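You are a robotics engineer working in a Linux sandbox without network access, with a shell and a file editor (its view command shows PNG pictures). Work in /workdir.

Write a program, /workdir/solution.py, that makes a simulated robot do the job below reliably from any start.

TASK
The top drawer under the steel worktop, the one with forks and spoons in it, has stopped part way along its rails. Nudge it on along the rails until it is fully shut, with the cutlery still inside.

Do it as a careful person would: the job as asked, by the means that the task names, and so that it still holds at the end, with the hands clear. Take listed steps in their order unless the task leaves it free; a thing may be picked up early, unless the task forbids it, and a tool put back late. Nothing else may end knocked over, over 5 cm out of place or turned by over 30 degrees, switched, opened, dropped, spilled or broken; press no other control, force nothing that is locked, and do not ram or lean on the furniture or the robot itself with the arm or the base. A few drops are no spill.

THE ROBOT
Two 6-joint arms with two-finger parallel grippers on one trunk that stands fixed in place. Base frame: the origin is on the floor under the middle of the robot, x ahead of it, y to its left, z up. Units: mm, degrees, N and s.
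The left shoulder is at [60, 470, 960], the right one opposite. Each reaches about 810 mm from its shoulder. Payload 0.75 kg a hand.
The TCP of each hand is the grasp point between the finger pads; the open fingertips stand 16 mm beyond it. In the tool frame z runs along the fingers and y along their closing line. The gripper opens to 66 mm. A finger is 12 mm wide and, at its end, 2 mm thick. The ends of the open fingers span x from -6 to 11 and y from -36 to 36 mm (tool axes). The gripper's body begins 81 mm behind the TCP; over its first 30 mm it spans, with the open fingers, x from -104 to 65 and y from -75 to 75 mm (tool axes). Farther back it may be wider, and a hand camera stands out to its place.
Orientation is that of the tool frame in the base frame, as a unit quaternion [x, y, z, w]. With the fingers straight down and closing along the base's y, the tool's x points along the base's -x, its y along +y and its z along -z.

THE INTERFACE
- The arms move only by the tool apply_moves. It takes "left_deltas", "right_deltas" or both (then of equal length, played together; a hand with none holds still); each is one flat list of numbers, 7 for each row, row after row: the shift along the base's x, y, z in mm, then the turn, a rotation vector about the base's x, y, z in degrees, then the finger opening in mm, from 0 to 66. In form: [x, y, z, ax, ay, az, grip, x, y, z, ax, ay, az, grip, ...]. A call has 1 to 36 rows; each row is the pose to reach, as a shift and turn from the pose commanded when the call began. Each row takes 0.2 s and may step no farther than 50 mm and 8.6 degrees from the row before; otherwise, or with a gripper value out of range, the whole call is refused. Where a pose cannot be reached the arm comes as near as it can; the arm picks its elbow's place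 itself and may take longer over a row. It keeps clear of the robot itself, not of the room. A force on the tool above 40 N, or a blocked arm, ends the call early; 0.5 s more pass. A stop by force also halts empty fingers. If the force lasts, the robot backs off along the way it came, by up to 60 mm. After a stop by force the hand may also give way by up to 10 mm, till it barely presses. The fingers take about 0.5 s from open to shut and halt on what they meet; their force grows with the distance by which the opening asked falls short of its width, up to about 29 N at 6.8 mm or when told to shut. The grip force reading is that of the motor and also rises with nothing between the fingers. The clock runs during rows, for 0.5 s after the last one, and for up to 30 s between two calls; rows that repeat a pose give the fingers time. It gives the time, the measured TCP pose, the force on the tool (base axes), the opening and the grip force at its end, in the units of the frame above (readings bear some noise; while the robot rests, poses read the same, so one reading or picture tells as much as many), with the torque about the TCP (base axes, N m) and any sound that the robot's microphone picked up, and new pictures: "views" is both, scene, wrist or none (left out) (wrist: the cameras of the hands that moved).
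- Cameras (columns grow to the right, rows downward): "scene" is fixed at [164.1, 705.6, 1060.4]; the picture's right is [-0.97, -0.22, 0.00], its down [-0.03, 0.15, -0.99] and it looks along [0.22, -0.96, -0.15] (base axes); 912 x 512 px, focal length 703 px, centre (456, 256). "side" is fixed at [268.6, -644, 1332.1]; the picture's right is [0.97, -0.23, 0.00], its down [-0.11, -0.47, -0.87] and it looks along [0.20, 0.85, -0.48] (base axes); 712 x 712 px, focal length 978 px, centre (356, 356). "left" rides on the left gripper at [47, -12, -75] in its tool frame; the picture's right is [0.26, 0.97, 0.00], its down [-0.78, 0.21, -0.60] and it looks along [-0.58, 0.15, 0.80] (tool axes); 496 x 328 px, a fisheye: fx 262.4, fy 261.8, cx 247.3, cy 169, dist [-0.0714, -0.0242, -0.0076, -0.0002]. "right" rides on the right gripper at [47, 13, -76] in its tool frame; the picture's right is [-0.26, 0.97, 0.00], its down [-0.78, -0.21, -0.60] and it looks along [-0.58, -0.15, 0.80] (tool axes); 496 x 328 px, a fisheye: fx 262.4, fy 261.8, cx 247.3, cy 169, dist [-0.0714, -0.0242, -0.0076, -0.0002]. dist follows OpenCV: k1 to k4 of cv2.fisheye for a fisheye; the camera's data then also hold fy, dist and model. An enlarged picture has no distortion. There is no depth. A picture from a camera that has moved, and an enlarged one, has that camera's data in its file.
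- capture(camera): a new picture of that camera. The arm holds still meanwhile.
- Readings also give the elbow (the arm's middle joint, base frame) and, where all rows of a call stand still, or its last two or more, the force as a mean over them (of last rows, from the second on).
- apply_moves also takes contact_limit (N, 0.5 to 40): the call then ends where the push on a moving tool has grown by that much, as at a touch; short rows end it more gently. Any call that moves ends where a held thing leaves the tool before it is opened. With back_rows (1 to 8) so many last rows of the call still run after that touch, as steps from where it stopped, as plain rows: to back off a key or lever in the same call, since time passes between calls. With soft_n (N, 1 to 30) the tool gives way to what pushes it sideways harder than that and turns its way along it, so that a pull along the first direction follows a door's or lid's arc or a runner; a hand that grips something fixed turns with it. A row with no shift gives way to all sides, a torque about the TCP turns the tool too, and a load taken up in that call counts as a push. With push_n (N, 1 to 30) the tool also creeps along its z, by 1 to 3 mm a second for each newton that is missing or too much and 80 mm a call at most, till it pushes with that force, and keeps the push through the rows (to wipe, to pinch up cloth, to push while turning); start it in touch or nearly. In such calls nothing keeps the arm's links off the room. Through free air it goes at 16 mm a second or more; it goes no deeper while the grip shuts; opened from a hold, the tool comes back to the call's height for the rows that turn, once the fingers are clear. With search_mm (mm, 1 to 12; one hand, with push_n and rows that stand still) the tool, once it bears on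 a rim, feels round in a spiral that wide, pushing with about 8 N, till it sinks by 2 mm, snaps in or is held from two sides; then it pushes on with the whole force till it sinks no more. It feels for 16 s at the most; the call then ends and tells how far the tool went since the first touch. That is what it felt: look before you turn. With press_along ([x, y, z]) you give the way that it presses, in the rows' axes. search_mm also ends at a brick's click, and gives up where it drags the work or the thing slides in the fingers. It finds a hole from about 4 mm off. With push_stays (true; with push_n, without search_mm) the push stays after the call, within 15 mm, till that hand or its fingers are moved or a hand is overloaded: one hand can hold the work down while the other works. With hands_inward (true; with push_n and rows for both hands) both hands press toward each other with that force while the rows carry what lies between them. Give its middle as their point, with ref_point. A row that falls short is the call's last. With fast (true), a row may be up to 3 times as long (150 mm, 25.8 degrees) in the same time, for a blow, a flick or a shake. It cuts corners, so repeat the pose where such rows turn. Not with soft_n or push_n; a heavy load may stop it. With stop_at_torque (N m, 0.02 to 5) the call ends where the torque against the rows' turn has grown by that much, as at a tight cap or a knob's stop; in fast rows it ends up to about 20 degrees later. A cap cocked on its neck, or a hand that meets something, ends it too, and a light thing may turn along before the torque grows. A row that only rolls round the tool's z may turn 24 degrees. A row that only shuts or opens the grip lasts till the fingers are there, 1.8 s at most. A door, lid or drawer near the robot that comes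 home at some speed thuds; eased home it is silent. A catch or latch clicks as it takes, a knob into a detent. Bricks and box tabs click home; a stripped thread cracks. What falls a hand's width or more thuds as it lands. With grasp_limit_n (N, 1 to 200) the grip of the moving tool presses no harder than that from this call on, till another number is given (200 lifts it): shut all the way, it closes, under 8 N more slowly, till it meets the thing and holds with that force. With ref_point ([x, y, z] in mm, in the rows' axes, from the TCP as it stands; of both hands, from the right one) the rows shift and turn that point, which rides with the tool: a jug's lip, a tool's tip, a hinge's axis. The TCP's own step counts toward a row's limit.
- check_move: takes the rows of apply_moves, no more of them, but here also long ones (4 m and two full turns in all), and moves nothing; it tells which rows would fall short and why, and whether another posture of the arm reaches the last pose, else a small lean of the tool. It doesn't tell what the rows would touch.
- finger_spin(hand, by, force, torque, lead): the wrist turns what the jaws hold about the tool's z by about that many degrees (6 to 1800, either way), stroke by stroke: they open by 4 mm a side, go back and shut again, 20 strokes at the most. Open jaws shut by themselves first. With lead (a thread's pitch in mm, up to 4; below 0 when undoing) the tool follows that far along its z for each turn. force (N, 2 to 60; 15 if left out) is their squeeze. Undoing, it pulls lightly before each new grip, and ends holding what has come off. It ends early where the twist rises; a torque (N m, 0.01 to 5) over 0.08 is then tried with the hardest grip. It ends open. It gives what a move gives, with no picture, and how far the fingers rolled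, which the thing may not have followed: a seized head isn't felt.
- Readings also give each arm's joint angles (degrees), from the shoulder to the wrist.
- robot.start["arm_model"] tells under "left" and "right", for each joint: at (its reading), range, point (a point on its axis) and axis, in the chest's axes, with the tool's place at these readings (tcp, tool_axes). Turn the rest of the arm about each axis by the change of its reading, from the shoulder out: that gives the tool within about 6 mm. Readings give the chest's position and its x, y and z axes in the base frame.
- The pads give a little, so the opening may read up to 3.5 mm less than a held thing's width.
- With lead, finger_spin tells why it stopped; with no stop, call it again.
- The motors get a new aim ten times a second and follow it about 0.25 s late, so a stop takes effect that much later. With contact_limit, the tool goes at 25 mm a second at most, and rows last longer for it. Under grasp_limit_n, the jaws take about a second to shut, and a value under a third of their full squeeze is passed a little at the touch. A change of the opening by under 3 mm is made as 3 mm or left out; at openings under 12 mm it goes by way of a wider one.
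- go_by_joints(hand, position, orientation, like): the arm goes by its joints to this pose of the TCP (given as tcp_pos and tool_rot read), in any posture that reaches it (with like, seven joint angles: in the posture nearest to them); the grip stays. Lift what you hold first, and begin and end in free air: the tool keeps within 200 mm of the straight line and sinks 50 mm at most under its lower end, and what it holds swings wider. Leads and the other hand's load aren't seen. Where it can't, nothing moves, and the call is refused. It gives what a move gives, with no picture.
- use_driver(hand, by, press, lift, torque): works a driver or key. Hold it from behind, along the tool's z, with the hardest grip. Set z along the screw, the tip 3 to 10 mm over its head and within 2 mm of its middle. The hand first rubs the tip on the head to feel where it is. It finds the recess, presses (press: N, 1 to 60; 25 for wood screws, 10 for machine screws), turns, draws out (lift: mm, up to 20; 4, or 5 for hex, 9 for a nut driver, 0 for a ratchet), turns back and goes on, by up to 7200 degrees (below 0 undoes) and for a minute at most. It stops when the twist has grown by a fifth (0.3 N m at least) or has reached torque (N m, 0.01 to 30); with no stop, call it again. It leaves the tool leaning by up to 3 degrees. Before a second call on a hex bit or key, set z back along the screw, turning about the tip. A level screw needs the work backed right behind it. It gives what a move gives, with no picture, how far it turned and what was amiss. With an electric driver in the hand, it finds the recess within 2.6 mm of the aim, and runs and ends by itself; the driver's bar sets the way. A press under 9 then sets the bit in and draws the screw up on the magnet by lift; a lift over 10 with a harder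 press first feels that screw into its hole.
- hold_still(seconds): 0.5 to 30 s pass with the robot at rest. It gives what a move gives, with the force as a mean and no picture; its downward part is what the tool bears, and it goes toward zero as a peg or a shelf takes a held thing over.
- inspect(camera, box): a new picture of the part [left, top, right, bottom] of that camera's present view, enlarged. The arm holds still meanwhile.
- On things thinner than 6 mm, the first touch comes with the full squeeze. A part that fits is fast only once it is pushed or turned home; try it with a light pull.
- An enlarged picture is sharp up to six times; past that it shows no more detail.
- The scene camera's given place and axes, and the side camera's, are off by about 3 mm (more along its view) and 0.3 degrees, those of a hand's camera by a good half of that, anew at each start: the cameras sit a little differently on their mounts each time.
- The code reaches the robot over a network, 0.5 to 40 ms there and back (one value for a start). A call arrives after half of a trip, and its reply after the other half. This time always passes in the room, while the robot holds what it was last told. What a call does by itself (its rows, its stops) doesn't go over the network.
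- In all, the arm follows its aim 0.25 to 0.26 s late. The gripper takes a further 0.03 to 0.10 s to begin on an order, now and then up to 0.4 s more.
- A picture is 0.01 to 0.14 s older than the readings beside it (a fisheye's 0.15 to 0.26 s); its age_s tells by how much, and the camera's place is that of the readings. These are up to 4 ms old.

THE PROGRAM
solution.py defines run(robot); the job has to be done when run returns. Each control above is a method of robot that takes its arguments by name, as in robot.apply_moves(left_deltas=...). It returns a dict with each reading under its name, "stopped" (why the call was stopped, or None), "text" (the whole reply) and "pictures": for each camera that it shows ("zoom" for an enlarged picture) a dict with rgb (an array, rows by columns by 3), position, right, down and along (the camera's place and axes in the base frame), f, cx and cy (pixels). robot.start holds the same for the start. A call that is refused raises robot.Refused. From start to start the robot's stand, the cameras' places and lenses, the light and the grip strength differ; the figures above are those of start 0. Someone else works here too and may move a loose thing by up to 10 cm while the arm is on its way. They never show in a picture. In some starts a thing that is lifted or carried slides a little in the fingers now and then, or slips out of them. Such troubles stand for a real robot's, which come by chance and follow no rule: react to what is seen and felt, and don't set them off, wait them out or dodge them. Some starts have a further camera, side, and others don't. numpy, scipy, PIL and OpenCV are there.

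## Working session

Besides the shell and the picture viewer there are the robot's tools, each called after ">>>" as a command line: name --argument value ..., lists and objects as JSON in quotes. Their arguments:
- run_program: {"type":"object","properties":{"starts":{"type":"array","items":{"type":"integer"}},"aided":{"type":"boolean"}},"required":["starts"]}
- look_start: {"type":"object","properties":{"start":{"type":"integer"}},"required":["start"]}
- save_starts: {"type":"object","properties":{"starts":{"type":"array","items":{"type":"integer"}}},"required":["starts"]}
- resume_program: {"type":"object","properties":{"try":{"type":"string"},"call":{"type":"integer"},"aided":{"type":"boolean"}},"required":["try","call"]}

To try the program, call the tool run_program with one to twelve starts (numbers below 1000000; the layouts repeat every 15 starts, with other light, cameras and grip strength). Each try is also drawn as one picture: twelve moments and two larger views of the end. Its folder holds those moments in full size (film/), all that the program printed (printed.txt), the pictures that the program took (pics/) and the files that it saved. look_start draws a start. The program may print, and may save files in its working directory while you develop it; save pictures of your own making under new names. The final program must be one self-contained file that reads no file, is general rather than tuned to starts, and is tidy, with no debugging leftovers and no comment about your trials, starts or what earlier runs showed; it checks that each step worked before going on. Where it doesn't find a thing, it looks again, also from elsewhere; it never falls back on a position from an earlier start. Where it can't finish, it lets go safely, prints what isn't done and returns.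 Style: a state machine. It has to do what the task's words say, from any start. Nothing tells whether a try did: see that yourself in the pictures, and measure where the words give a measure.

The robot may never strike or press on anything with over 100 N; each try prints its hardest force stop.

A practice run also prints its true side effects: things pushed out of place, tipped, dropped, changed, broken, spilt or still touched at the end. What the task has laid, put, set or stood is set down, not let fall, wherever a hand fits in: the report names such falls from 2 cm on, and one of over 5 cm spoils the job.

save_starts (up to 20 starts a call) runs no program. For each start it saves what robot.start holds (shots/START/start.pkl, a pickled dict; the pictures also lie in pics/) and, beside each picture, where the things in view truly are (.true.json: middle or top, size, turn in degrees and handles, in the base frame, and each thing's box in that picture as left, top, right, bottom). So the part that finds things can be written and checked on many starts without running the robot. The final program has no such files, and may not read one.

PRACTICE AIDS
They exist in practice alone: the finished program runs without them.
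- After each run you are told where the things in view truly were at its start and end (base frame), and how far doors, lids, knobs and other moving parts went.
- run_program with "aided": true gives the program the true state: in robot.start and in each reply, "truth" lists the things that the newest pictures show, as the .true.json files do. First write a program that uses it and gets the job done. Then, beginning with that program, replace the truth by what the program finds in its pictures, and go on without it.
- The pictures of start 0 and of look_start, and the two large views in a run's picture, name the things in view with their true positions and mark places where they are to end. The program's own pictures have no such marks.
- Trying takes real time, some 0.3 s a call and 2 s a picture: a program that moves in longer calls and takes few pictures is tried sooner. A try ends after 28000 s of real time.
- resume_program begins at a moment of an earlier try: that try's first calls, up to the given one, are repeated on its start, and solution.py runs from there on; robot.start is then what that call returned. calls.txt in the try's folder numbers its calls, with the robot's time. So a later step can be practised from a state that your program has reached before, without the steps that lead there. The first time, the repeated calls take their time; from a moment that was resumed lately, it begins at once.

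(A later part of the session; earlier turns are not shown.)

>>> run_program --starts '[211,3122,47033,555010,612,77703,88804,999995,31416,27187,141429,700005]' --aided false

```text
start 211: the program ran to its end; ended at 48 s after 32 calls; force stops 0; side effects: none; picture: runs/007_start211/film.png
truly, at the start (base frame, mm): top island drawer middle [540.0, -13.0, 775.0], slid to 200.0 (shut 0.0, open 475.0); fork middle [480.0, 137.0, 767.0], turned -2.0 degrees; fork middle [484.0, 97.0, 767.0], turned -1.0 degrees; right burner knob middle [585.0, -225.0, 926.0], turned to 0.0 degrees (shut 0.0, open 180.0); fork middle [488.0, 57.0, 767.0], turned 0.0 degrees; fork middle [492.0, 17.0, 767.0], turned 1.0 degrees; spoon middle [485.0, -43.0, 765.0], turned 1.0 degrees; peppered tuna plate middle [665.0, -15.0, 922.0], turned -70.0 degrees; tuna steak middle [671.0, -15.0, 928.0]; spoon middle [485.0, -153.0, 765.0], turned -1.0 degrees; spoon middle [485.0, -98.0, 765.0], turned 0.0 degrees; serving plate middle [660.0, 285.0, 922.0], turned -90.0 degrees; left burner knob middle [705.0, -225.0, 926.0], turned to 0.0 degrees (shut 0.0, open 180.0); burner grate middle [643.0, -437.0, 920.0], turned -89.0 degrees
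truly, at the end (base frame, mm): top island drawer middle [740.0, -13.0, 775.0], slid to -0.0 (shut 0.0, open 475.0); right burner knob middle [585.0, -225.0, 926.0], turned to 0.0 degrees (shut 0.0, open 180.0); peppered tuna plate middle [665.0, -15.0, 922.0], turned -70.0 degrees; tuna steak middle [671.0, -15.0, 928.0]; oven mode dial middle [530.0, -399.0, 726.0], turned to 0.0 degrees (shut 0.0, open 270.0); serving plate middle [660.0, 285.0, 922.0], turned -90.0 degrees; left burner knob middle [705.0, -225.0, 926.0], turned to 0.0 degrees (shut 0.0, open 180.0); burner grate middle [643.0, -437.0, 920.0], turned -89.0 degrees; drip bowl middle [643.0, -437.0, 893.0], turned -90.0 degrees; spoon middle [692.0, -153.0, 765.0], turned -1.0 degrees
truly, parts that move: top island drawer slides from 0 (shut) to 475 (open) mm: 200 at the start, 0 to 200 on the way, -0 at the end; right burner knob turns from 0 (shut) to 180 (open) degrees: 0 at the start, 0 to 0 on the way, 0 at the end; left burner knob turns from 0 (shut) to 180 (open) degrees: 0 at the start, 0 to 0 on the way, 0 at the end; oven mode dial turns from 0 (shut) to 270 (open) degrees: 0 at the start, 0 to 0 on the way, 0 at the end; pilot igniter button slides from 0 (shut) to 5 (open) mm: -0 at the start, -0 to -0 on the way, -0 at the end; second island drawer slides from 0 (shut) to 475 (open) mm: 0 at the start, 0 to 0 on the way, 0 at the end
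The drawer is open by 200 mm; its face belongs at [527.0, -12.0, 793.0], heading -0.0.
The right hand feels the stop, after a click.
The cameras measure an opening of -0.5 mm.
Done: the drawer is shut and the hands are clear.

start 3122: the program ran to its end; ended at 56 s after 38 calls; force stops 0; side effects: none; picture: runs/007_start3122/film.png
truly, at the start (base frame, mm): top island drawer middle [540.0, 37.0, 775.0], slid to 200.0 (shut 0.0, open 475.0); right burner knob middle [585.0, -175.0, 926.0], turned to 0.0 degrees (shut 0.0, open 180.0); spoon middle [485.0, -103.0, 765.0], turned -1.0 degrees; spoon middle [485.0, -48.0, 765.0], turned 0.0 degrees; fork middle [480.0, 187.0, 767.0], turned -2.0 degrees; fork middle [484.0, 147.0, 767.0], turned -1.0 degrees; fork middle [488.0, 107.0, 767.0], turned 0.0 degrees; spoon middle [485.0, 7.0, 765.0], turned 1.0 degrees; fork middle [492.0, 67.0, 767.0], turned 1.0 degrees; peppered tuna plate middle [665.0, 35.0, 922.0], turned -70.0 degrees; tuna steak middle [671.0, 35.0, 928.0]; left burner knob middle [705.0, -175.0, 926.0], turned to 0.0 degrees (shut 0.0, open 180.0); serving plate middle [660.0, 335.0, 922.0], turned -90.0 degrees; oven mode dial middle [530.0, -349.0, 726.0], turned to 0.0 degrees (shut 0.0, open 270.0); burner grate middle [643.0, -387.0, 920.0], turned -89.0 degrees; drip bowl middle [643.0, -387.0, 893.0], turned -90.0 degrees
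truly, at the end (base frame, mm): top island drawer middle [740.0, 37.0, 775.0], slid to -0.0 (shut 0.0, open 475.0); right burner knob middle [585.0, -175.0, 926.0], turned to 0.0 degrees (shut 0.0, open 180.0); peppered tuna plate middle [665.0, 35.0, 922.0], turned -70.0 degrees; tuna steak middle [671.0, 35.0, 928.0]; oven mode dial middle [530.0, -349.0, 726.0], turned to 0.0 degrees (shut 0.0, open 270.0); left burner knob middle [705.0, -175.0, 926.0], turned to 0.0 degrees (shut 0.0, open 180.0); serving plate middle [660.0, 335.0, 922.0], turned -90.0 degrees; burner grate middle [643.0, -387.0, 920.0], turned -89.0 degrees; drip bowl middle [643.0, -387.0, 893.0], turned -90.0 degrees; spoon middle [689.0, -103.0, 765.0], turned -1.0 degrees
truly, parts that move: top island drawer slides from 0 (shut) to 475 (open) mm: 200 at the start, 0 to 200 on the way, -0 at the end; right burner knob turns from 0 (shut) to 180 (open) degrees: 0 at the start, 0 to 0 on the way, 0 at the end; left burner knob turns from 0 (shut) to 180 (open) degrees: 0 at the start, 0 to 0 on the way, 0 at the end; oven mode dial turns from 0 (shut) to 270 (open) degrees: 0 at the start, 0 to 0 on the way, 0 at the end; second island drawer slides from 0 (shut) to 475 (open) mm: 0 at the start, 0 to 0 on the way, 0 at the end; pilot igniter button slides from 0 (shut) to 5 (open) mm: -0 at the start, -0 to -0 on the way, -0 at the end
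The drawer is open by 201 mm; its face belongs at [534.0, 35.0, 790.0], heading -0.0.
The right hand feels the stop, after a click.
The cameras measure an opening of -0.5 mm.
Done: the drawer is shut and the hands are clear.

start 47033: the program ran to its end; ended at 47 s after 32 calls; force stops 0; side effects: none; picture: runs/007_start47033/film.png
truly, at the start (base frame, mm): top island drawer middle [540.0, 37.0, 775.0], slid to 200.0 (shut 0.0, open 475.0); fork middle [480.0, 187.0, 767.0], turned -2.0 degrees; fork middle [484.0, 147.0, 767.0], turned -1.0 degrees; right burner knob middle [585.0, -175.0, 926.0], turned to 0.0 degrees (shut 0.0, open 180.0); fork middle [488.0, 107.0, 767.0], turned 0.0 degrees; serving plate middle [660.0, 335.0, 922.0], turned -90.0 degrees; fork middle [492.0, 67.0, 767.0], turned 1.0 degrees; spoon middle [485.0, -103.0, 765.0], turned -1.0 degrees; spoon middle [485.0, -48.0, 765.0], turned 0.0 degrees; spoon middle [485.0, 7.0, 765.0], turned 1.0 degrees; peppered tuna plate middle [665.0, 35.0, 922.0], turned -70.0 degrees; tuna steak middle [671.0, 35.0, 928.0]; left burner knob middle [705.0, -175.0, 926.0], turned to 0.0 degrees (shut 0.0, open 180.0); burner grate middle [643.0, -387.0, 920.0], turned -89.0 degrees; oven mode dial middle [530.0, -349.0, 726.0], turned to 0.0 degrees (shut 0.0, open 270.0); drip bowl middle [643.0, -387.0, 893.0], turned -90.0 degrees
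truly, at the end (base frame, mm): top island drawer middle [740.0, 37.0, 775.0], slid to -0.0 (shut 0.0, open 475.0); right burner knob middle [585.0, -175.0, 926.0], turned to 0.0 degrees (shut 0.0, open 180.0); serving plate middle [660.0, 335.0, 922.0], turned -90.0 degrees; peppered tuna plate middle [665.0, 35.0, 922.0], turned -70.0 degrees; tuna steak middle [671.0, 35.0, 928.0]; left burner knob middle [705.0, -175.0, 926.0], turned to 0.0 degrees (shut 0.0, open 180.0); burner grate middle [643.0, -387.0, 920.0], turned -89.0 degrees; oven mode dial middle [530.0, -349.0, 726.0], turned to 0.0 degrees (shut 0.0, open 270.0); drip bowl middle [643.0, -387.0, 893.0], turned -90.0 degrees; fork middle [691.0, 187.0, 767.0], turned -2.0 degrees; fork middle [693.0, 147.0, 767.0], turned -1.0 degrees
truly, parts that move: top island drawer slides from 0 (shut) to 475 (open) mm: 200 at the start, 0 to 200 on the way, -0 at the end; right burner knob turns from 0 (shut) to 180 (open) degrees: 0 at the start, 0 to 0 on the way, 0 at the end; left burner knob turns from 0 (shut) to 180 (open) degrees: 0 at the start, 0 to 0 on the way, 0 at the end; oven mode dial turns from 0 (shut) to 270 (open) degrees: 0 at the start, 0 to 0 on the way, 0 at the end; second island drawer slides from 0 (shut) to 475 (open) mm: 0 at the start, 0 to 0 on the way, 0 at the end; pan cupboard door turns from 0 (shut) to 108 (open) degrees: 0 at the start, 0 to 0 on the way, 0 at the end; third island drawer slides from 0 (shut) to 475 (open) mm: 0 at the start, 0 to 0 on the way, 0 at the end
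The drawer is open by 199 mm; its face belongs at [530.0, 38.0, 793.0], heading -0.0.
The left hand feels the stop, after a click.
The cameras measure an opening of -1.0 mm.
Done: the drawer is shut and the hands are clear.

start 555010: the program ran to its end; ended at 42 s after 25 calls; force stops 0; side effects: none; picture: runs/007_start555010/film.png
truly, at the start (base frame, mm): top island drawer middle [540.0, -13.0, 775.0], slid to 200.0 (shut 0.0, open 475.0); right burner knob middle [585.0, -225.0, 926.0], turned to 0.0 degrees (shut 0.0, open 180.0); spoon middle [485.0, -153.0, 765.0], turned -1.0 degrees; spoon middle [485.0, -98.0, 765.0], turned 0.0 degrees; left burner knob middle [705.0, -225.0, 926.0], turned to 0.0 degrees (shut 0.0, open 180.0); burner grate middle [643.0, -437.0, 920.0], turned -89.0 degrees; fork middle [480.0, 137.0, 767.0], turned -2.0 degrees; fork middle [484.0, 97.0, 767.0], turned -1.0 degrees; drip bowl middle [643.0, -437.0, 893.0], turned -90.0 degrees; fork middle [488.0, 57.0, 767.0], turned 0.0 degrees; spoon middle [485.0, -43.0, 765.0], turned 1.0 degrees; oven mode dial middle [530.0, -399.0, 726.0], turned to 0.0 degrees (shut 0.0, open 270.0); fork middle [492.0, 17.0, 767.0], turned 1.0 degrees; peppered tuna plate middle [665.0, -15.0, 922.0], turned -70.0 degrees; tuna steak middle [671.0, -15.0, 928.0]; serving plate middle [660.0, 285.0, 922.0], turned -90.0 degrees
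truly, at the end (base frame, mm): top island drawer middle [740.0, -13.0, 775.0], slid to -0.0 (shut 0.0, open 475.0); right burner knob middle [585.0, -225.0, 926.0], turned to 0.0 degrees (shut 0.0, open 180.0); oven mode dial middle [530.0, -399.0, 726.0], turned to 0.0 degrees (shut 0.0, open 270.0); peppered tuna plate middle [665.0, -15.0, 922.0], turned -70.0 degrees; tuna steak middle [671.0, -15.0, 928.0]; serving plate middle [660.0, 285.0, 922.0], turned -90.0 degrees; left burner knob middle [705.0, -225.0, 926.0], turned to 0.0 degrees (shut 0.0, open 180.0); burner grate middle [643.0, -437.0, 920.0], turned -89.0 degrees; drip bowl middle [643.0, -437.0, 893.0], turned -90.0 degrees; spoon middle [689.0, -153.0, 765.0], turned -1.0 degrees; spoon middle [689.0, -98.0, 765.0], turned 0.0 degrees; fork middle [684.0, 137.0, 767.0], turned -2.0 degrees
truly, parts that move: top island drawer slides from 0 (shut) to 475 (open) mm: 200 at the start, 0 to 200 on the way, -0 at the end; right burner knob turns from 0 (shut) to 180 (open) degrees: 0 at the start, 0 to 0 on the way, 0 at the end; left burner knob turns from 0 (shut) to 180 (open) degrees: 0 at the start, 0 to 0 on the way, 0 at the end; oven mode dial turns from 0 (shut) to 270 (open) degrees: 0 at the start, 0 to 0 on the way, 0 at the end; pilot igniter button slides from 0 (shut) to 5 (open) mm: -0 at the start, -0 to -0 on the way, -0 at the end; second island drawer slides from 0 (shut) to 475 (open) mm: 0 at the start, 0 to 0 on the way, 0 at the end
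The drawer is open by 199 mm; its face belongs at [537.0, -10.0, 794.0], heading 0.1.
The right hand feels the stop, after a click.
The cameras measure an opening of -0.5 mm.
Done: the drawer is shut and the hands are clear.

start 612: the program ran to its end; ended at 52 s after 34 calls; force stops 0; side effects: none; picture: runs/007_start612/film.png
truly, at the start (base frame, mm): top island drawer middle [540.0, -13.0, 775.0], slid to 200.0 (shut 0.0, open 475.0); right burner knob middle [585.0, -225.0, 926.0], turned to 0.0 degrees (shut 0.0, open 180.0); fork middle [480.0, 137.0, 767.0], turned -2.0 degrees; fork middle [484.0, 97.0, 767.0], turned -1.0 degrees; fork middle [488.0, 57.0, 767.0], turned 0.0 degrees; fork middle [492.0, 17.0, 767.0], turned 1.0 degrees; spoon middle [485.0, -153.0, 765.0], turned -1.0 degrees; spoon middle [485.0, -43.0, 765.0], turned 1.0 degrees; spoon middle [485.0, -98.0, 765.0], turned 0.0 degrees; peppered tuna plate middle [665.0, -15.0, 922.0], turned -70.0 degrees; tuna steak middle [671.0, -15.0, 928.0]; serving plate middle [660.0, 285.0, 922.0], turned -90.0 degrees; left burner knob middle [705.0, -225.0, 926.0], turned to 0.0 degrees (shut 0.0, open 180.0)
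truly, at the end (base frame, mm): top island drawer middle [740.0, -13.0, 775.0], slid to -0.0 (shut 0.0, open 475.0); right burner knob middle [585.0, -225.0, 926.0], turned to 0.0 degrees (shut 0.0, open 180.0); serving plate middle [660.0, 285.0, 922.0], turned -90.0 degrees; peppered tuna plate middle [665.0, -15.0, 922.0], turned -70.0 degrees; tuna steak middle [671.0, -15.0, 928.0]; left burner knob middle [705.0, -225.0, 926.0], turned to 0.0 degrees (shut 0.0, open 180.0); fork middle [682.0, 137.0, 767.0], turned -2.0 degrees; fork middle [686.0, 97.0, 767.0], turned -1.0 degrees; fork middle [690.0, 57.0, 767.0], turned 0.0 degrees
truly, parts that move: top island drawer slides from 0 (shut) to 475 (open) mm: 200 at the start, 0 to 200 on the way, -0 at the end; right burner knob turns from 0 (shut) to 180 (open) degrees: 0 at the start, 0 to 0 on the way, 0 at the end; left burner knob turns from 0 (shut) to 180 (open) degrees: 0 at the start, 0 to 0 on the way, 0 at the end; second island drawer slides from 0 (shut) to 475 (open) mm: 0 at the start, 0 to 0 on the way, 0 at the end; pan cupboard door turns from 0 (shut) to 108 (open) degrees: 0 at the start, 0 to 0 on the way, 0 at the end
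The drawer is open by 200 mm; its face belongs at [534.0, -9.0, 790.0], heading -0.1.
The left hand feels the stop, after a click.
The cameras measure an opening of -0.5 mm.
Done: the drawer is shut and the hands are clear.

start 77703: the program ran to its end; ended at 57 s after 38 calls; force stops 0; side effects: none; picture: runs/007_start77703/film.png
truly, at the start (base frame, mm): top island drawer middle [590.0, 37.0, 775.0], slid to 200.0 (shut 0.0, open 475.0); right burner knob middle [635.0, -175.0, 926.0], turned to 0.0 degrees (shut 0.0, open 180.0); spoon middle [535.0, -103.0, 765.0], turned -1.0 degrees; spoon middle [535.0, -48.0, 765.0], turned 0.0 degrees; spoon middle [535.0, 7.0, 765.0], turned 1.0 degrees; fork middle [534.0, 147.0, 767.0], turned -1.0 degrees; fork middle [530.0, 187.0, 767.0], turned -2.0 degrees; fork middle [538.0, 107.0, 767.0], turned 0.0 degrees; fork middle [542.0, 67.0, 767.0], turned 1.0 degrees; peppered tuna plate middle [715.0, 35.0, 922.0], turned -70.0 degrees; tuna steak middle [721.0, 35.0, 928.0]; oven mode dial middle [580.0, -349.0, 726.0], turned to 0.0 degrees (shut 0.0, open 270.0); left burner knob middle [755.0, -175.0, 926.0], turned to 0.0 degrees (shut 0.0, open 180.0)
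truly, at the end (base frame, mm): top island drawer middle [790.0, 37.0, 775.0], slid to -0.0 (shut 0.0, open 475.0); right burner knob middle [635.0, -175.0, 926.0], turned to 0.0 degrees (shut 0.0, open 180.0); serving plate middle [710.0, 335.0, 922.0], turned -90.0 degrees; peppered tuna plate middle [715.0, 35.0, 922.0], turned -70.0 degrees; tuna steak middle [721.0, 35.0, 928.0]; oven mode dial middle [580.0, -349.0, 726.0], turned to 0.0 degrees (shut 0.0, open 270.0); fork middle [738.0, 187.0, 767.0], turned -2.0 degrees; fork middle [741.0, 147.0, 767.0], turned -1.0 degrees; left burner knob middle [755.0, -175.0, 926.0], turned to 0.0 degrees (shut 0.0, open 180.0)
truly, parts that move: top island drawer slides from 0 (shut) to 475 (open) mm: 200 at the start, 0 to 200 on the way, -0 at the end; right burner knob turns from 0 (shut) to 180 (open) degrees: 0 at the start, 0 to 0 on the way, 0 at the end; oven mode dial turns from 0 (shut) to 270 (open) degrees: 0 at the start, 0 to 0 on the way, 0 at the end; left burner knob turns from 0 (shut) to 180 (open) degrees: 0 at the start, 0 to 0 on the way, 0 at the end; second island drawer slides from 0 (shut) to 475 (open) mm: 0 at the start, 0 to 0 on the way, 0 at the end; pan cupboard door turns from 0 (shut) to 108 (open) degrees: 0 at the start, 0 to 0 on the way, 0 at the end; third island drawer slides from 0 (shut) to 475 (open) mm: 0 at the start, 0 to 0 on the way, 0 at the end
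The drawer is open by 201 mm; its face belongs at [582.0, 40.0, 790.0], heading 0.1.
The left hand feels the stop, after a click.
The cameras measure an opening of -0.5 mm.
Done: the drawer is shut and the hands are clear.

start 88804: the program ran to its end; ended at 41 s after 24 calls; force stops 0; side effects: none; picture: runs/007_start88804/film.png
truly, at the start (base frame, mm): top island drawer middle [540.0, -13.0, 775.0], slid to 200.0 (shut 0.0, open 475.0); fork middle [480.0, 137.0, 767.0], turned -2.0 degrees; fork middle [484.0, 97.0, 767.0], turned -1.0 degrees; fork middle [488.0, 57.0, 767.0], turned 0.0 degrees; right burner knob middle [585.0, -225.0, 926.0], turned to 0.0 degrees (shut 0.0, open 180.0); fork middle [492.0, 17.0, 767.0], turned 1.0 degrees; spoon middle [485.0, -43.0, 765.0], turned 1.0 degrees; peppered tuna plate middle [665.0, -15.0, 922.0], turned -70.0 degrees; tuna steak middle [671.0, -15.0, 928.0]; spoon middle [485.0, -98.0, 765.0], turned 0.0 degrees; spoon middle [485.0, -153.0, 765.0], turned -1.0 degrees; serving plate middle [660.0, 285.0, 922.0], turned -90.0 degrees; left burner knob middle [705.0, -225.0, 926.0], turned to 0.0 degrees (shut 0.0, open 180.0); burner grate middle [643.0, -437.0, 920.0], turned -89.0 degrees
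truly, at the end (base frame, mm): top island drawer middle [740.0, -13.0, 775.0], slid to -0.0 (shut 0.0, open 475.0); right burner knob middle [585.0, -225.0, 926.0], turned to 0.0 degrees (shut 0.0, open 180.0); peppered tuna plate middle [665.0, -15.0, 922.0], turned -70.0 degrees; tuna steak middle [671.0, -15.0, 928.0]; oven mode dial middle [530.0, -399.0, 726.0], turned to 0.0 degrees (shut 0.0, open 270.0); left burner knob middle [705.0, -225.0, 926.0], turned to 0.0 degrees (shut 0.0, open 180.0); serving plate middle [660.0, 285.0, 922.0], turned -90.0 degrees; burner grate middle [643.0, -437.0, 920.0], turned -89.0 degrees; drip bowl middle [643.0, -437.0, 893.0], turned -90.0 degrees; spoon middle [695.0, -153.0, 765.0], turned -1.0 degrees; spoon middle [695.0, -98.0, 765.0], turned 0.0 degrees
truly, parts that move: top island drawer slides from 0 (shut) to 475 (open) mm: 200 at the start, 0 to 200 on the way, -0 at the end; right burner knob turns from 0 (shut) to 180 (open) degrees: 0 at the start, 0 to 0 on the way, 0 at the end; left burner knob turns from 0 (shut) to 180 (open) degrees: 0 at the start, 0 to 0 on the way, 0 at the end; oven mode dial turns from 0 (shut) to 270 (open) degrees: 0 at the start, 0 to 0 on the way, 0 at the end; pilot igniter button slides from 0 (shut) to 5 (open) mm: -0 at the start, -0 to -0 on the way, -0 at the end; second island drawer slides from 0 (shut) to 475 (open) mm: 0 at the start, 0 to 0 on the way, 0 at the end
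The drawer is open by 201 mm; its face belongs at [538.0, -17.0, 788.0], heading 0.1.
The right hand feels the stop, after a click.
The cameras measure an opening of -0.5 mm.
Done: the drawer is shut and the hands are clear.

start 999995: the program ran to its end; ended at 48 s after 32 calls; force stops 0; side effects: none; picture: runs/007_start999995/film.png
truly, at the start (base frame, mm): top island drawer middle [540.0, 37.0, 775.0], slid to 200.0 (shut 0.0, open 475.0); right burner knob middle [585.0, -175.0, 926.0], turned to 0.0 degrees (shut 0.0, open 180.0); spoon middle [485.0, -103.0, 765.0], turned -1.0 degrees; spoon middle [485.0, -48.0, 765.0], turned 0.0 degrees; fork middle [480.0, 187.0, 767.0], turned -2.0 degrees; fork middle [484.0, 147.0, 767.0], turned -1.0 degrees; fork middle [488.0, 107.0, 767.0], turned 0.0 degrees; spoon middle [485.0, 7.0, 765.0], turned 1.0 degrees; fork middle [492.0, 67.0, 767.0], turned 1.0 degrees; peppered tuna plate middle [665.0, 35.0, 922.0], turned -70.0 degrees; tuna steak middle [671.0, 35.0, 928.0]; left burner knob middle [705.0, -175.0, 926.0], turned to 0.0 degrees (shut 0.0, open 180.0); serving plate middle [660.0, 335.0, 922.0], turned -90.0 degrees; burner grate middle [643.0, -387.0, 920.0], turned -89.0 degrees; drip bowl middle [643.0, -387.0, 893.0], turned -90.0 degrees; chopstick middle [716.0, -92.0, 759.0], turned 1.0 degrees
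truly, at the end (base frame, mm): top island drawer middle [740.0, 37.0, 775.0], slid to -0.0 (shut 0.0, open 475.0); right burner knob middle [585.0, -175.0, 926.0], turned to 0.0 degrees (shut 0.0, open 180.0); peppered tuna plate middle [665.0, 35.0, 922.0], turned -70.0 degrees; tuna steak middle [671.0, 35.0, 928.0]; oven mode dial middle [530.0, -349.0, 726.0], turned to 0.0 degrees (shut 0.0, open 270.0); left burner knob middle [705.0, -175.0, 926.0], turned to 0.0 degrees (shut 0.0, open 180.0); serving plate middle [660.0, 335.0, 922.0], turned -90.0 degrees; burner grate middle [643.0, -387.0, 920.0], turned -89.0 degrees; drip bowl middle [643.0, -387.0, 893.0], turned -90.0 degrees; spoon middle [690.0, -103.0, 765.0], turned -1.0 degrees; spoon middle [690.0, -48.0, 765.0], turned 0.0 degrees
truly, parts that move: top island drawer slides from 0 (shut) to 475 (open) mm: 200 at the start, 0 to 200 on the way, -0 at the end; right burner knob turns from 0 (shut) to 180 (open) degrees: 0 at the start, 0 to 0 on the way, 0 at the end; left burner knob turns from 0 (shut) to 180 (open) degrees: 0 at the start, 0 to 0 on the way, 0 at the end; oven mode dial turns from 0 (shut) to 270 (open) degrees: 0 at the start, 0 to 0 on the way, 0 at the end; pilot igniter button slides from 0 (shut) to 5 (open) mm: -0 at the start, -0 to -0 on the way, -0 at the end; second island drawer slides from 0 (shut) to 475 (open) mm: 0 at the start, 0 to 0 on the way, 0 at the end
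The drawer is open by 200 mm; its face belongs at [535.0, 38.0, 791.0], heading 0.1.
The right hand feels the stop, after a click.
The cameras measure an opening of -1.0 mm.
Done: the drawer is shut and the hands are clear.

start 31416: the program ran to its end; ended at 42 s after 26 calls; force stops 0; side effects: none; picture: runs/007_start31416/film.png
truly, at the start (base frame, mm): top island drawer middle [590.0, 37.0, 775.0], slid to 200.0 (shut 0.0, open 475.0); fork middle [530.0, 187.0, 767.0], turned -2.0 degrees; fork middle [534.0, 147.0, 767.0], turned -1.0 degrees; fork middle [538.0, 107.0, 767.0], turned 0.0 degrees; fork middle [542.0, 67.0, 767.0], turned 1.0 degrees; right burner knob middle [635.0, -175.0, 926.0], turned to 0.0 degrees (shut 0.0, open 180.0); spoon middle [535.0, 7.0, 765.0], turned 1.0 degrees; spoon middle [535.0, -103.0, 765.0], turned -1.0 degrees; spoon middle [535.0, -48.0, 765.0], turned 0.0 degrees; serving plate middle [710.0, 335.0, 922.0], turned -90.0 degrees; peppered tuna plate middle [715.0, 35.0, 922.0], turned -70.0 degrees; tuna steak middle [721.0, 35.0, 928.0]; left burner knob middle [755.0, -175.0, 926.0], turned to 0.0 degrees (shut 0.0, open 180.0)
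truly, at the end (base frame, mm): top island drawer middle [790.0, 37.0, 775.0], slid to -0.0 (shut 0.0, open 475.0); right burner knob middle [635.0, -175.0, 926.0], turned to 0.0 degrees (shut 0.0, open 180.0); serving plate middle [710.0, 335.0, 922.0], turned -90.0 degrees; peppered tuna plate middle [715.0, 35.0, 922.0], turned -70.0 degrees; tuna steak middle [721.0, 35.0, 928.0]; fork middle [732.0, 187.0, 767.0], turned -2.0 degrees; fork middle [736.0, 147.0, 767.0], turned -1.0 degrees; left burner knob middle [755.0, -175.0, 926.0], turned to 0.0 degrees (shut 0.0, open 180.0); fork middle [740.0, 107.0, 767.0], turned 0.0 degrees
truly, parts that move: top island drawer slides from 0 (shut) to 475 (open) mm: 200 at the start, 0 to 200 on the way, -0 at the end; right burner knob turns from 0 (shut) to 180 (open) degrees: 0 at the start, 0 to 0 on the way, 0 at the end; left burner knob turns from 0 (shut) to 180 (open) degrees: 0 at the start, 0 to 0 on the way, 0 at the end; second island drawer slides from 0 (shut) to 475 (open) mm: 0 at the start, 0 to 0 on the way, 0 at the end; pan cupboard door turns from 0 (shut) to 108 (open) degrees: 0 at the start, 0 to 0 on the way, 0 at the end; third island drawer slides from 0 (shut) to 475 (open) mm: 0 at the start, 0 to 0 on the way, 0 at the end
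The drawer is open by 201 mm; its face belongs at [586.0, 41.0, 791.0], heading -0.0.
The left hand feels the stop, after a click.
The cameras measure an opening of -1.0 mm.
Done: the drawer is shut and the hands are clear.

start 27187: the program ran to its end; ended at 39 s after 23 calls; force stops 0; side effects: none; picture: runs/007_start27187/film.png
truly, at the start (base frame, mm): top island drawer middle [540.0, -13.0, 775.0], slid to 200.0 (shut 0.0, open 475.0); fork middle [480.0, 137.0, 767.0], turned -2.0 degrees; fork middle [484.0, 97.0, 767.0], turned -1.0 degrees; fork middle [488.0, 57.0, 767.0], turned 0.0 degrees; fork middle [492.0, 17.0, 767.0], turned 1.0 degrees; right burner knob middle [585.0, -225.0, 926.0], turned to 0.0 degrees (shut 0.0, open 180.0); spoon middle [485.0, -43.0, 765.0], turned 1.0 degrees; serving plate middle [660.0, 285.0, 922.0], turned -90.0 degrees; peppered tuna plate middle [665.0, -15.0, 922.0], turned -70.0 degrees; tuna steak middle [671.0, -15.0, 928.0]; spoon middle [485.0, -153.0, 765.0], turned -1.0 degrees; spoon middle [485.0, -98.0, 765.0], turned 0.0 degrees; left burner knob middle [705.0, -225.0, 926.0], turned to 0.0 degrees (shut 0.0, open 180.0); chopstick middle [715.0, -63.0, 759.0], turned 0.0 degrees; chopstick middle [718.0, -81.0, 759.0], turned 1.0 degrees; burner grate middle [643.0, -437.0, 920.0], turned -89.0 degrees
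truly, at the end (base frame, mm): top island drawer middle [740.0, -13.0, 775.0], slid to -0.0 (shut 0.0, open 475.0); right burner knob middle [585.0, -225.0, 926.0], turned to 0.0 degrees (shut 0.0, open 180.0); serving plate middle [660.0, 285.0, 922.0], turned -90.0 degrees; peppered tuna plate middle [665.0, -15.0, 922.0], turned -70.0 degrees; tuna steak middle [671.0, -15.0, 928.0]; fork middle [687.0, 137.0, 767.0], turned -2.0 degrees; oven mode dial middle [530.0, -399.0, 726.0], turned to 0.0 degrees (shut 0.0, open 270.0); fork middle [691.0, 97.0, 767.0], turned -1.0 degrees; left burner knob middle [705.0, -225.0, 926.0], turned to 0.0 degrees (shut 0.0, open 180.0); fork middle [695.0, 57.0, 767.0], turned 0.0 degrees; fork middle [699.0, 17.0, 767.0], turned 1.0 degrees; burner grate middle [643.0, -437.0, 920.0], turned -89.0 degrees; drip bowl middle [643.0, -437.0, 893.0], turned -90.0 degrees; spoon middle [692.0, -43.0, 765.0], turned 1.0 degrees; spoon middle [692.0, -153.0, 765.0], turned -1.0 degrees; spoon middle [692.0, -98.0, 765.0], turned 0.0 degrees
truly, parts that move: top island drawer slides from 0 (shut) to 475 (open) mm: 200 at the start, 0 to 200 on the way, -0 at the end; right burner knob turns from 0 (shut) to 180 (open) degrees: 0 at the start, 0 to 0 on the way, 0 at the end; left burner knob turns from 0 (shut) to 180 (open) degrees: 0 at the start, 0 to 0 on the way, 0 at the end; oven mode dial turns from 0 (shut) to 270 (open) degrees: 0 at the start, 0 to 0 on the way, 0 at the end; pilot igniter button slides from 0 (shut) to 5 (open) mm: -0 at the start, -0 to -0 on the way, -0 at the end; second island drawer slides from 0 (shut) to 475 (open) mm: 0 at the start, 0 to 0 on the way, 0 at the end
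The drawer is open by 201 mm; its face belongs at [539.0, -15.0, 792.0], heading 0.1.
The right hand feels the stop, after a click.
The cameras measure an opening of -1.0 mm.
Done: the drawer is shut and the hands are clear.

start 141429: the program ran to its end; ended at 50 s after 31 calls; force stops 0; side effects: none; picture: runs/007_start141429/film.png
truly, at the start (base frame, mm): top island drawer middle [590.0, 37.0, 775.0], slid to 200.0 (shut 0.0, open 475.0); fork middle [530.0, 187.0, 767.0], turned -2.0 degrees; fork middle [534.0, 147.0, 767.0], turned -1.0 degrees; fork middle [538.0, 107.0, 767.0], turned 0.0 degrees; fork middle [542.0, 67.0, 767.0], turned 1.0 degrees; right burner knob middle [635.0, -175.0, 926.0], turned to 0.0 degrees (shut 0.0, open 180.0); spoon middle [535.0, -103.0, 765.0], turned -1.0 degrees; spoon middle [535.0, 7.0, 765.0], turned 1.0 degrees; spoon middle [535.0, -48.0, 765.0], turned 0.0 degrees; peppered tuna plate middle [715.0, 35.0, 922.0], turned -70.0 degrees; serving plate middle [710.0, 335.0, 922.0], turned -90.0 degrees; tuna steak middle [721.0, 35.0, 928.0]; left burner knob middle [755.0, -175.0, 926.0], turned to 0.0 degrees (shut 0.0, open 180.0); oven mode dial middle [580.0, -349.0, 726.0], turned to 0.0 degrees (shut 0.0, open 270.0)
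truly, at the end (base frame, mm): top island drawer middle [790.0, 37.0, 775.0], slid to -0.0 (shut 0.0, open 475.0); right burner knob middle [635.0, -175.0, 926.0], turned to 0.0 degrees (shut 0.0, open 180.0); peppered tuna plate middle [715.0, 35.0, 922.0], turned -70.0 degrees; serving plate middle [710.0, 335.0, 922.0], turned -90.0 degrees; tuna steak middle [721.0, 35.0, 928.0]; oven mode dial middle [580.0, -349.0, 726.0], turned to 0.0 degrees (shut 0.0, open 270.0); left burner knob middle [755.0, -175.0, 926.0], turned to 0.0 degrees (shut 0.0, open 180.0); burner grate middle [693.0, -387.0, 920.0], turned -89.0 degrees; drip bowl middle [693.0, -387.0, 893.0], turned -90.0 degrees; fork middle [737.0, 187.0, 767.0], turned -2.0 degrees; spoon middle [743.0, -103.0, 765.0], turned -1.0 degrees; fork middle [742.0, 147.0, 767.0], turned -1.0 degrees
truly, parts that move: top island drawer slides from 0 (shut) to 475 (open) mm: 200 at the start, 0 to 200 on the way, -0 at the end; right burner knob turns from 0 (shut) to 180 (open) degrees: 0 at the start, 0 to 0 on the way, 0 at the end; left burner knob turns from 0 (shut) to 180 (open) degrees: 0 at the start, 0 to 0 on the way, 0 at the end; oven mode dial turns from 0 (shut) to 270 (open) degrees: 0 at the start, 0 to 0 on the way, 0 at the end; pilot igniter button slides from 0 (shut) to 5 (open) mm: -0 at the start, -0 to -0 on the way, -0 at the end
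The drawer is open by 200 mm; its face belongs at [581.0, 36.0, 792.0], heading -0.1.
The right hand feels the stop, after a click.
The cameras measure an opening of -1.0 mm.
Done: the drawer is shut and the hands are clear.

start 700005: the program ran to its end; ended at 48 s after 30 calls; force stops 0; side effects: none; picture: runs/007_start700005/film.png
truly, at the start (base frame, mm): top island drawer middle [590.0, 37.0, 775.0], slid to 200.0 (shut 0.0, open 475.0); right burner knob middle [635.0, -175.0, 926.0], turned to 0.0 degrees (shut 0.0, open 180.0); spoon middle [535.0, -103.0, 765.0], turned -1.0 degrees; spoon middle [535.0, -48.0, 765.0], turned 0.0 degrees; spoon middle [535.0, 7.0, 765.0], turned 1.0 degrees; fork middle [530.0, 187.0, 767.0], turned -2.0 degrees; fork middle [534.0, 147.0, 767.0], turned -1.0 degrees; fork middle [538.0, 107.0, 767.0], turned 0.0 degrees; fork middle [542.0, 67.0, 767.0], turned 1.0 degrees; oven mode dial middle [580.0, -349.0, 726.0], turned to 0.0 degrees (shut 0.0, open 270.0); left burner knob middle [755.0, -175.0, 926.0], turned to 0.0 degrees (shut 0.0, open 180.0); peppered tuna plate middle [715.0, 35.0, 922.0], turned -70.0 degrees; serving plate middle [710.0, 335.0, 922.0], turned -90.0 degrees; tuna steak middle [721.0, 35.0, 928.0]; burner grate middle [693.0, -387.0, 920.0], turned -89.0 degrees; drip bowl middle [693.0, -387.0, 893.0], turned -90.0 degrees
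truly, at the end (base frame, mm): top island drawer middle [790.0, 37.0, 775.0], slid to -0.0 (shut 0.0, open 475.0); right burner knob middle [635.0, -175.0, 926.0], turned to 0.0 degrees (shut 0.0, open 180.0); oven mode dial middle [580.0, -349.0, 726.0], turned to 0.0 degrees (shut 0.0, open 270.0); serving plate middle [710.0, 335.0, 922.0], turned -90.0 degrees; left burner knob middle [755.0, -175.0, 926.0], turned to 0.0 degrees (shut 0.0, open 180.0); peppered tuna plate middle [715.0, 35.0, 922.0], turned -70.0 degrees; tuna steak middle [721.0, 35.0, 928.0]; burner grate middle [693.0, -387.0, 920.0], turned -89.0 degrees; drip bowl middle [693.0, -387.0, 893.0], turned -90.0 degrees; fork middle [733.0, 187.0, 767.0], turned -2.0 degrees; spoon middle [738.0, -103.0, 765.0], turned -1.0 degrees; fork middle [737.0, 147.0, 767.0], turned -1.0 degrees; spoon middle [738.0, -48.0, 765.0], turned 0.0 degrees; fork middle [741.0, 107.0, 767.0], turned 0.0 degrees
truly, parts that move: top island drawer slides from 0 (shut) to 475 (open) mm: 200 at the start, 0 to 200 on the way, -0 at the end; right burner knob turns from 0 (shut) to 180 (open) degrees: 0 at the start, 0 to 0 on the way, 0 at the end; oven mode dial turns from 0 (shut) to 270 (open) degrees: 0 at the start, 0 to 0 on the way, 0 at the end; left burner knob turns from 0 (shut) to 180 (open) degrees: 0 at the start, 0 to 0 on the way, 0 at the end; second island drawer slides from 0 (shut) to 475 (open) mm: 0 at the start, 0 to 0 on the way, 0 at the end
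The drawer is open by 199 mm; its face belongs at [581.0, 40.0, 793.0], heading 0.0.
The left hand feels the stop, after a click.
The cameras measure an opening of -1.5 mm.
Done: the drawer is shut and the hands are clear.
```

View /workdir/runs/007_start211/film.png

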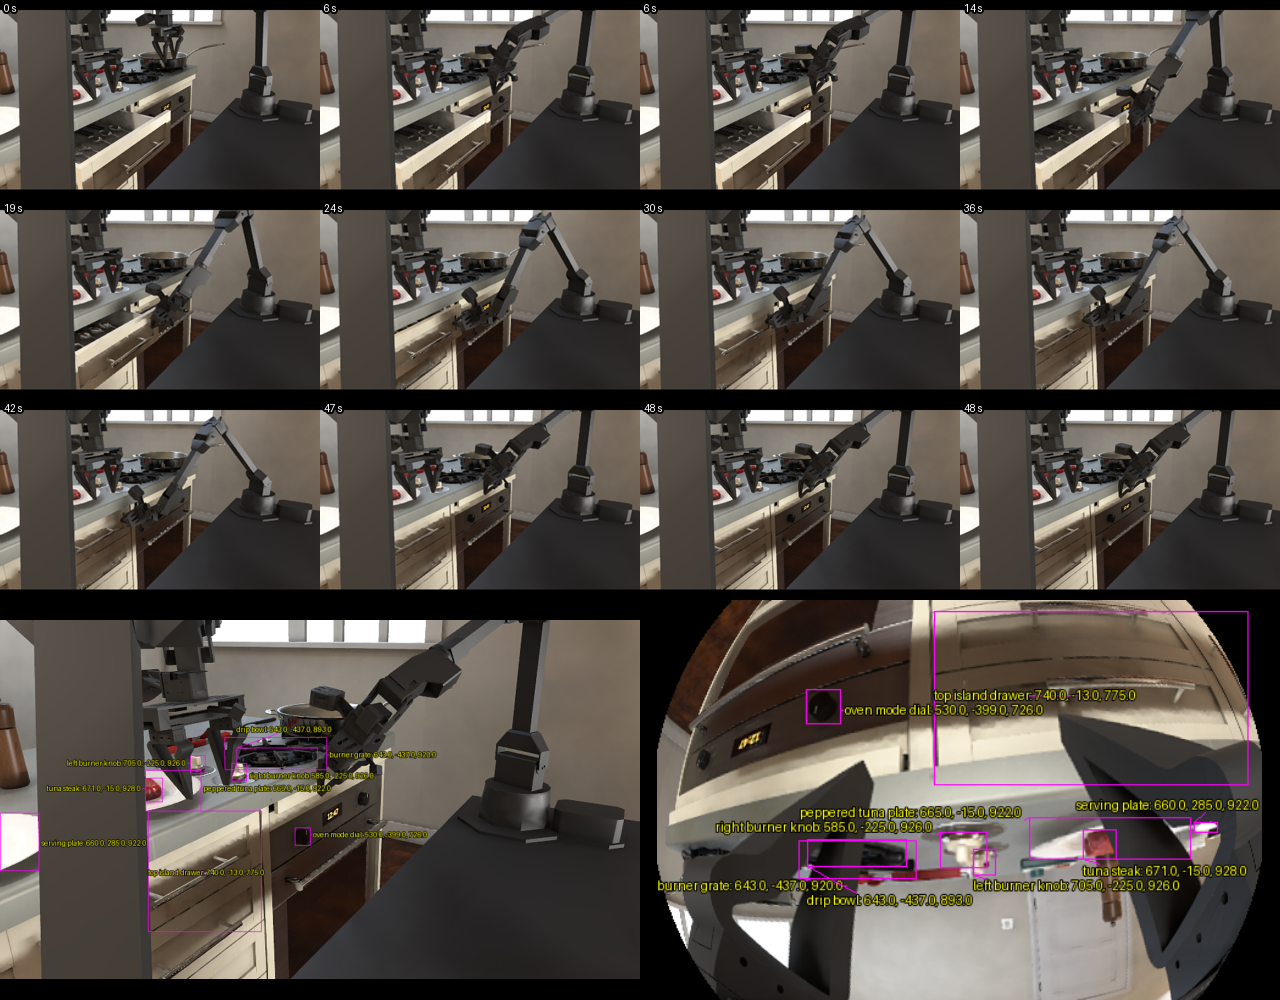

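```bash
cd /workdir; ls runs/007_start211 runs/007_start211/film runs/007_start211/pics; cat runs/007_start27187/calls.txt | cut -c1-160
```

```text
runs/007_start211:
calls.txt
film
film.png
pics
printed.txt
solution.py

runs/007_start211/film:
00_0s.png
01_6s.png
02_6s.png
03_14s.png
04_19s.png
05_24s.png
06_30s.png
07_36s.png
08_42s.png
09_47s.png
10_48s.png
11_48s.png

runs/007_start211/pics:
000_left.json
000_left.png
000_right.json
000_right.png
000_scene.json
000_scene.png
000_side.json
000_side.png
004_scene.json
004_scene.png
005_side.json
005_side.png
039_scene.json
039_scene.png
040_side.json
040_side.png
1 3.8 s check_move
2 5.3 s apply_moves
3 5.3 s capture
4 5.7 s capture
5 13.1 s apply_moves
6 15.8 s apply_moves
7 18.3 s apply_moves
8 20.9 s apply_moves
9 23.4 s apply_moves
10 25.5 s apply_moves
11 26.6 s apply_moves
12 27.6 s apply_moves
13 28.7 s apply_moves
14 29.6 s apply_moves
15 30.7 s apply_moves
16 31.7 s apply_moves
17 32.8 s apply_moves
18 33.7 s apply_moves
19 35.4 s apply_moves
20 37.8 s apply_moves
21 39.1 s apply_moves
22 39.1 s capture
23 39.4 s capture
```

```bash
cd /workdir; cat > ends.py <<'E'
import glob, cv2, numpy as np
S=[211,3122,47033,555010,612,77703,88804,999995,31416,27187,141429,700005]
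tiles=[]
for s in S:
    a=cv2.imread(sorted(glob.glob(f'runs/007_start{s}/pics/*_scene.png'))[-1])
    b=sorted(glob.glob(f'runs/007_start{s}/pics/*_side.png'))
    b=cv2.imread(b[-1]) if b else np.zeros((10,10,3),np.uint8)
    t=np.hstack([cv2.resize(a,(410,250),interpolation=cv2.INTER_AREA),cv2.resize(b,(250,250),interpolation=cv2.INTER_AREA)])
    cv2.putText(t,str(s),(5,20),0,0.7,(0,255,255),2); tiles.append(t)
cv2.imwrite('v/ends007.png',np.vstack([np.hstack(tiles[i:i+3]) for i in range(0,12,3)]))
E
python3 ends.py; cmp solution.py runs/007_start211/solution.py && echo same
```

```text
same
```

View /workdir/v/ends007.png

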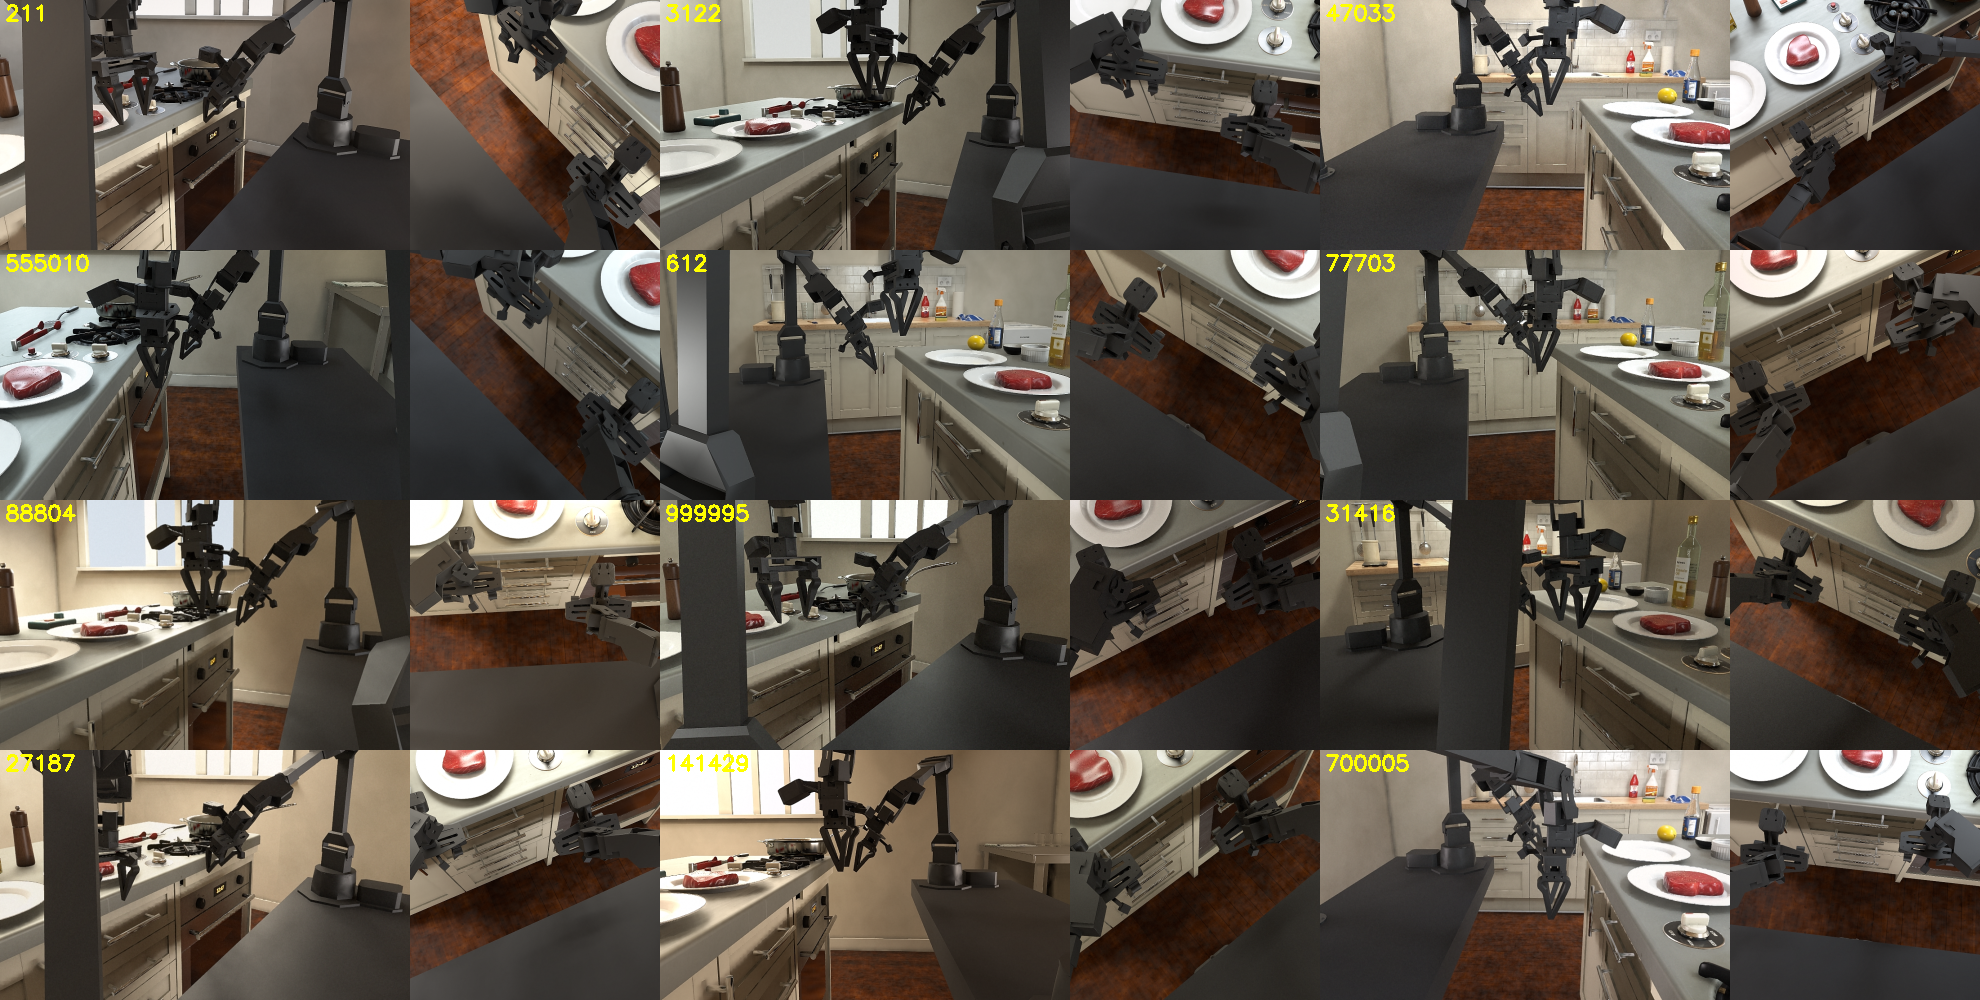

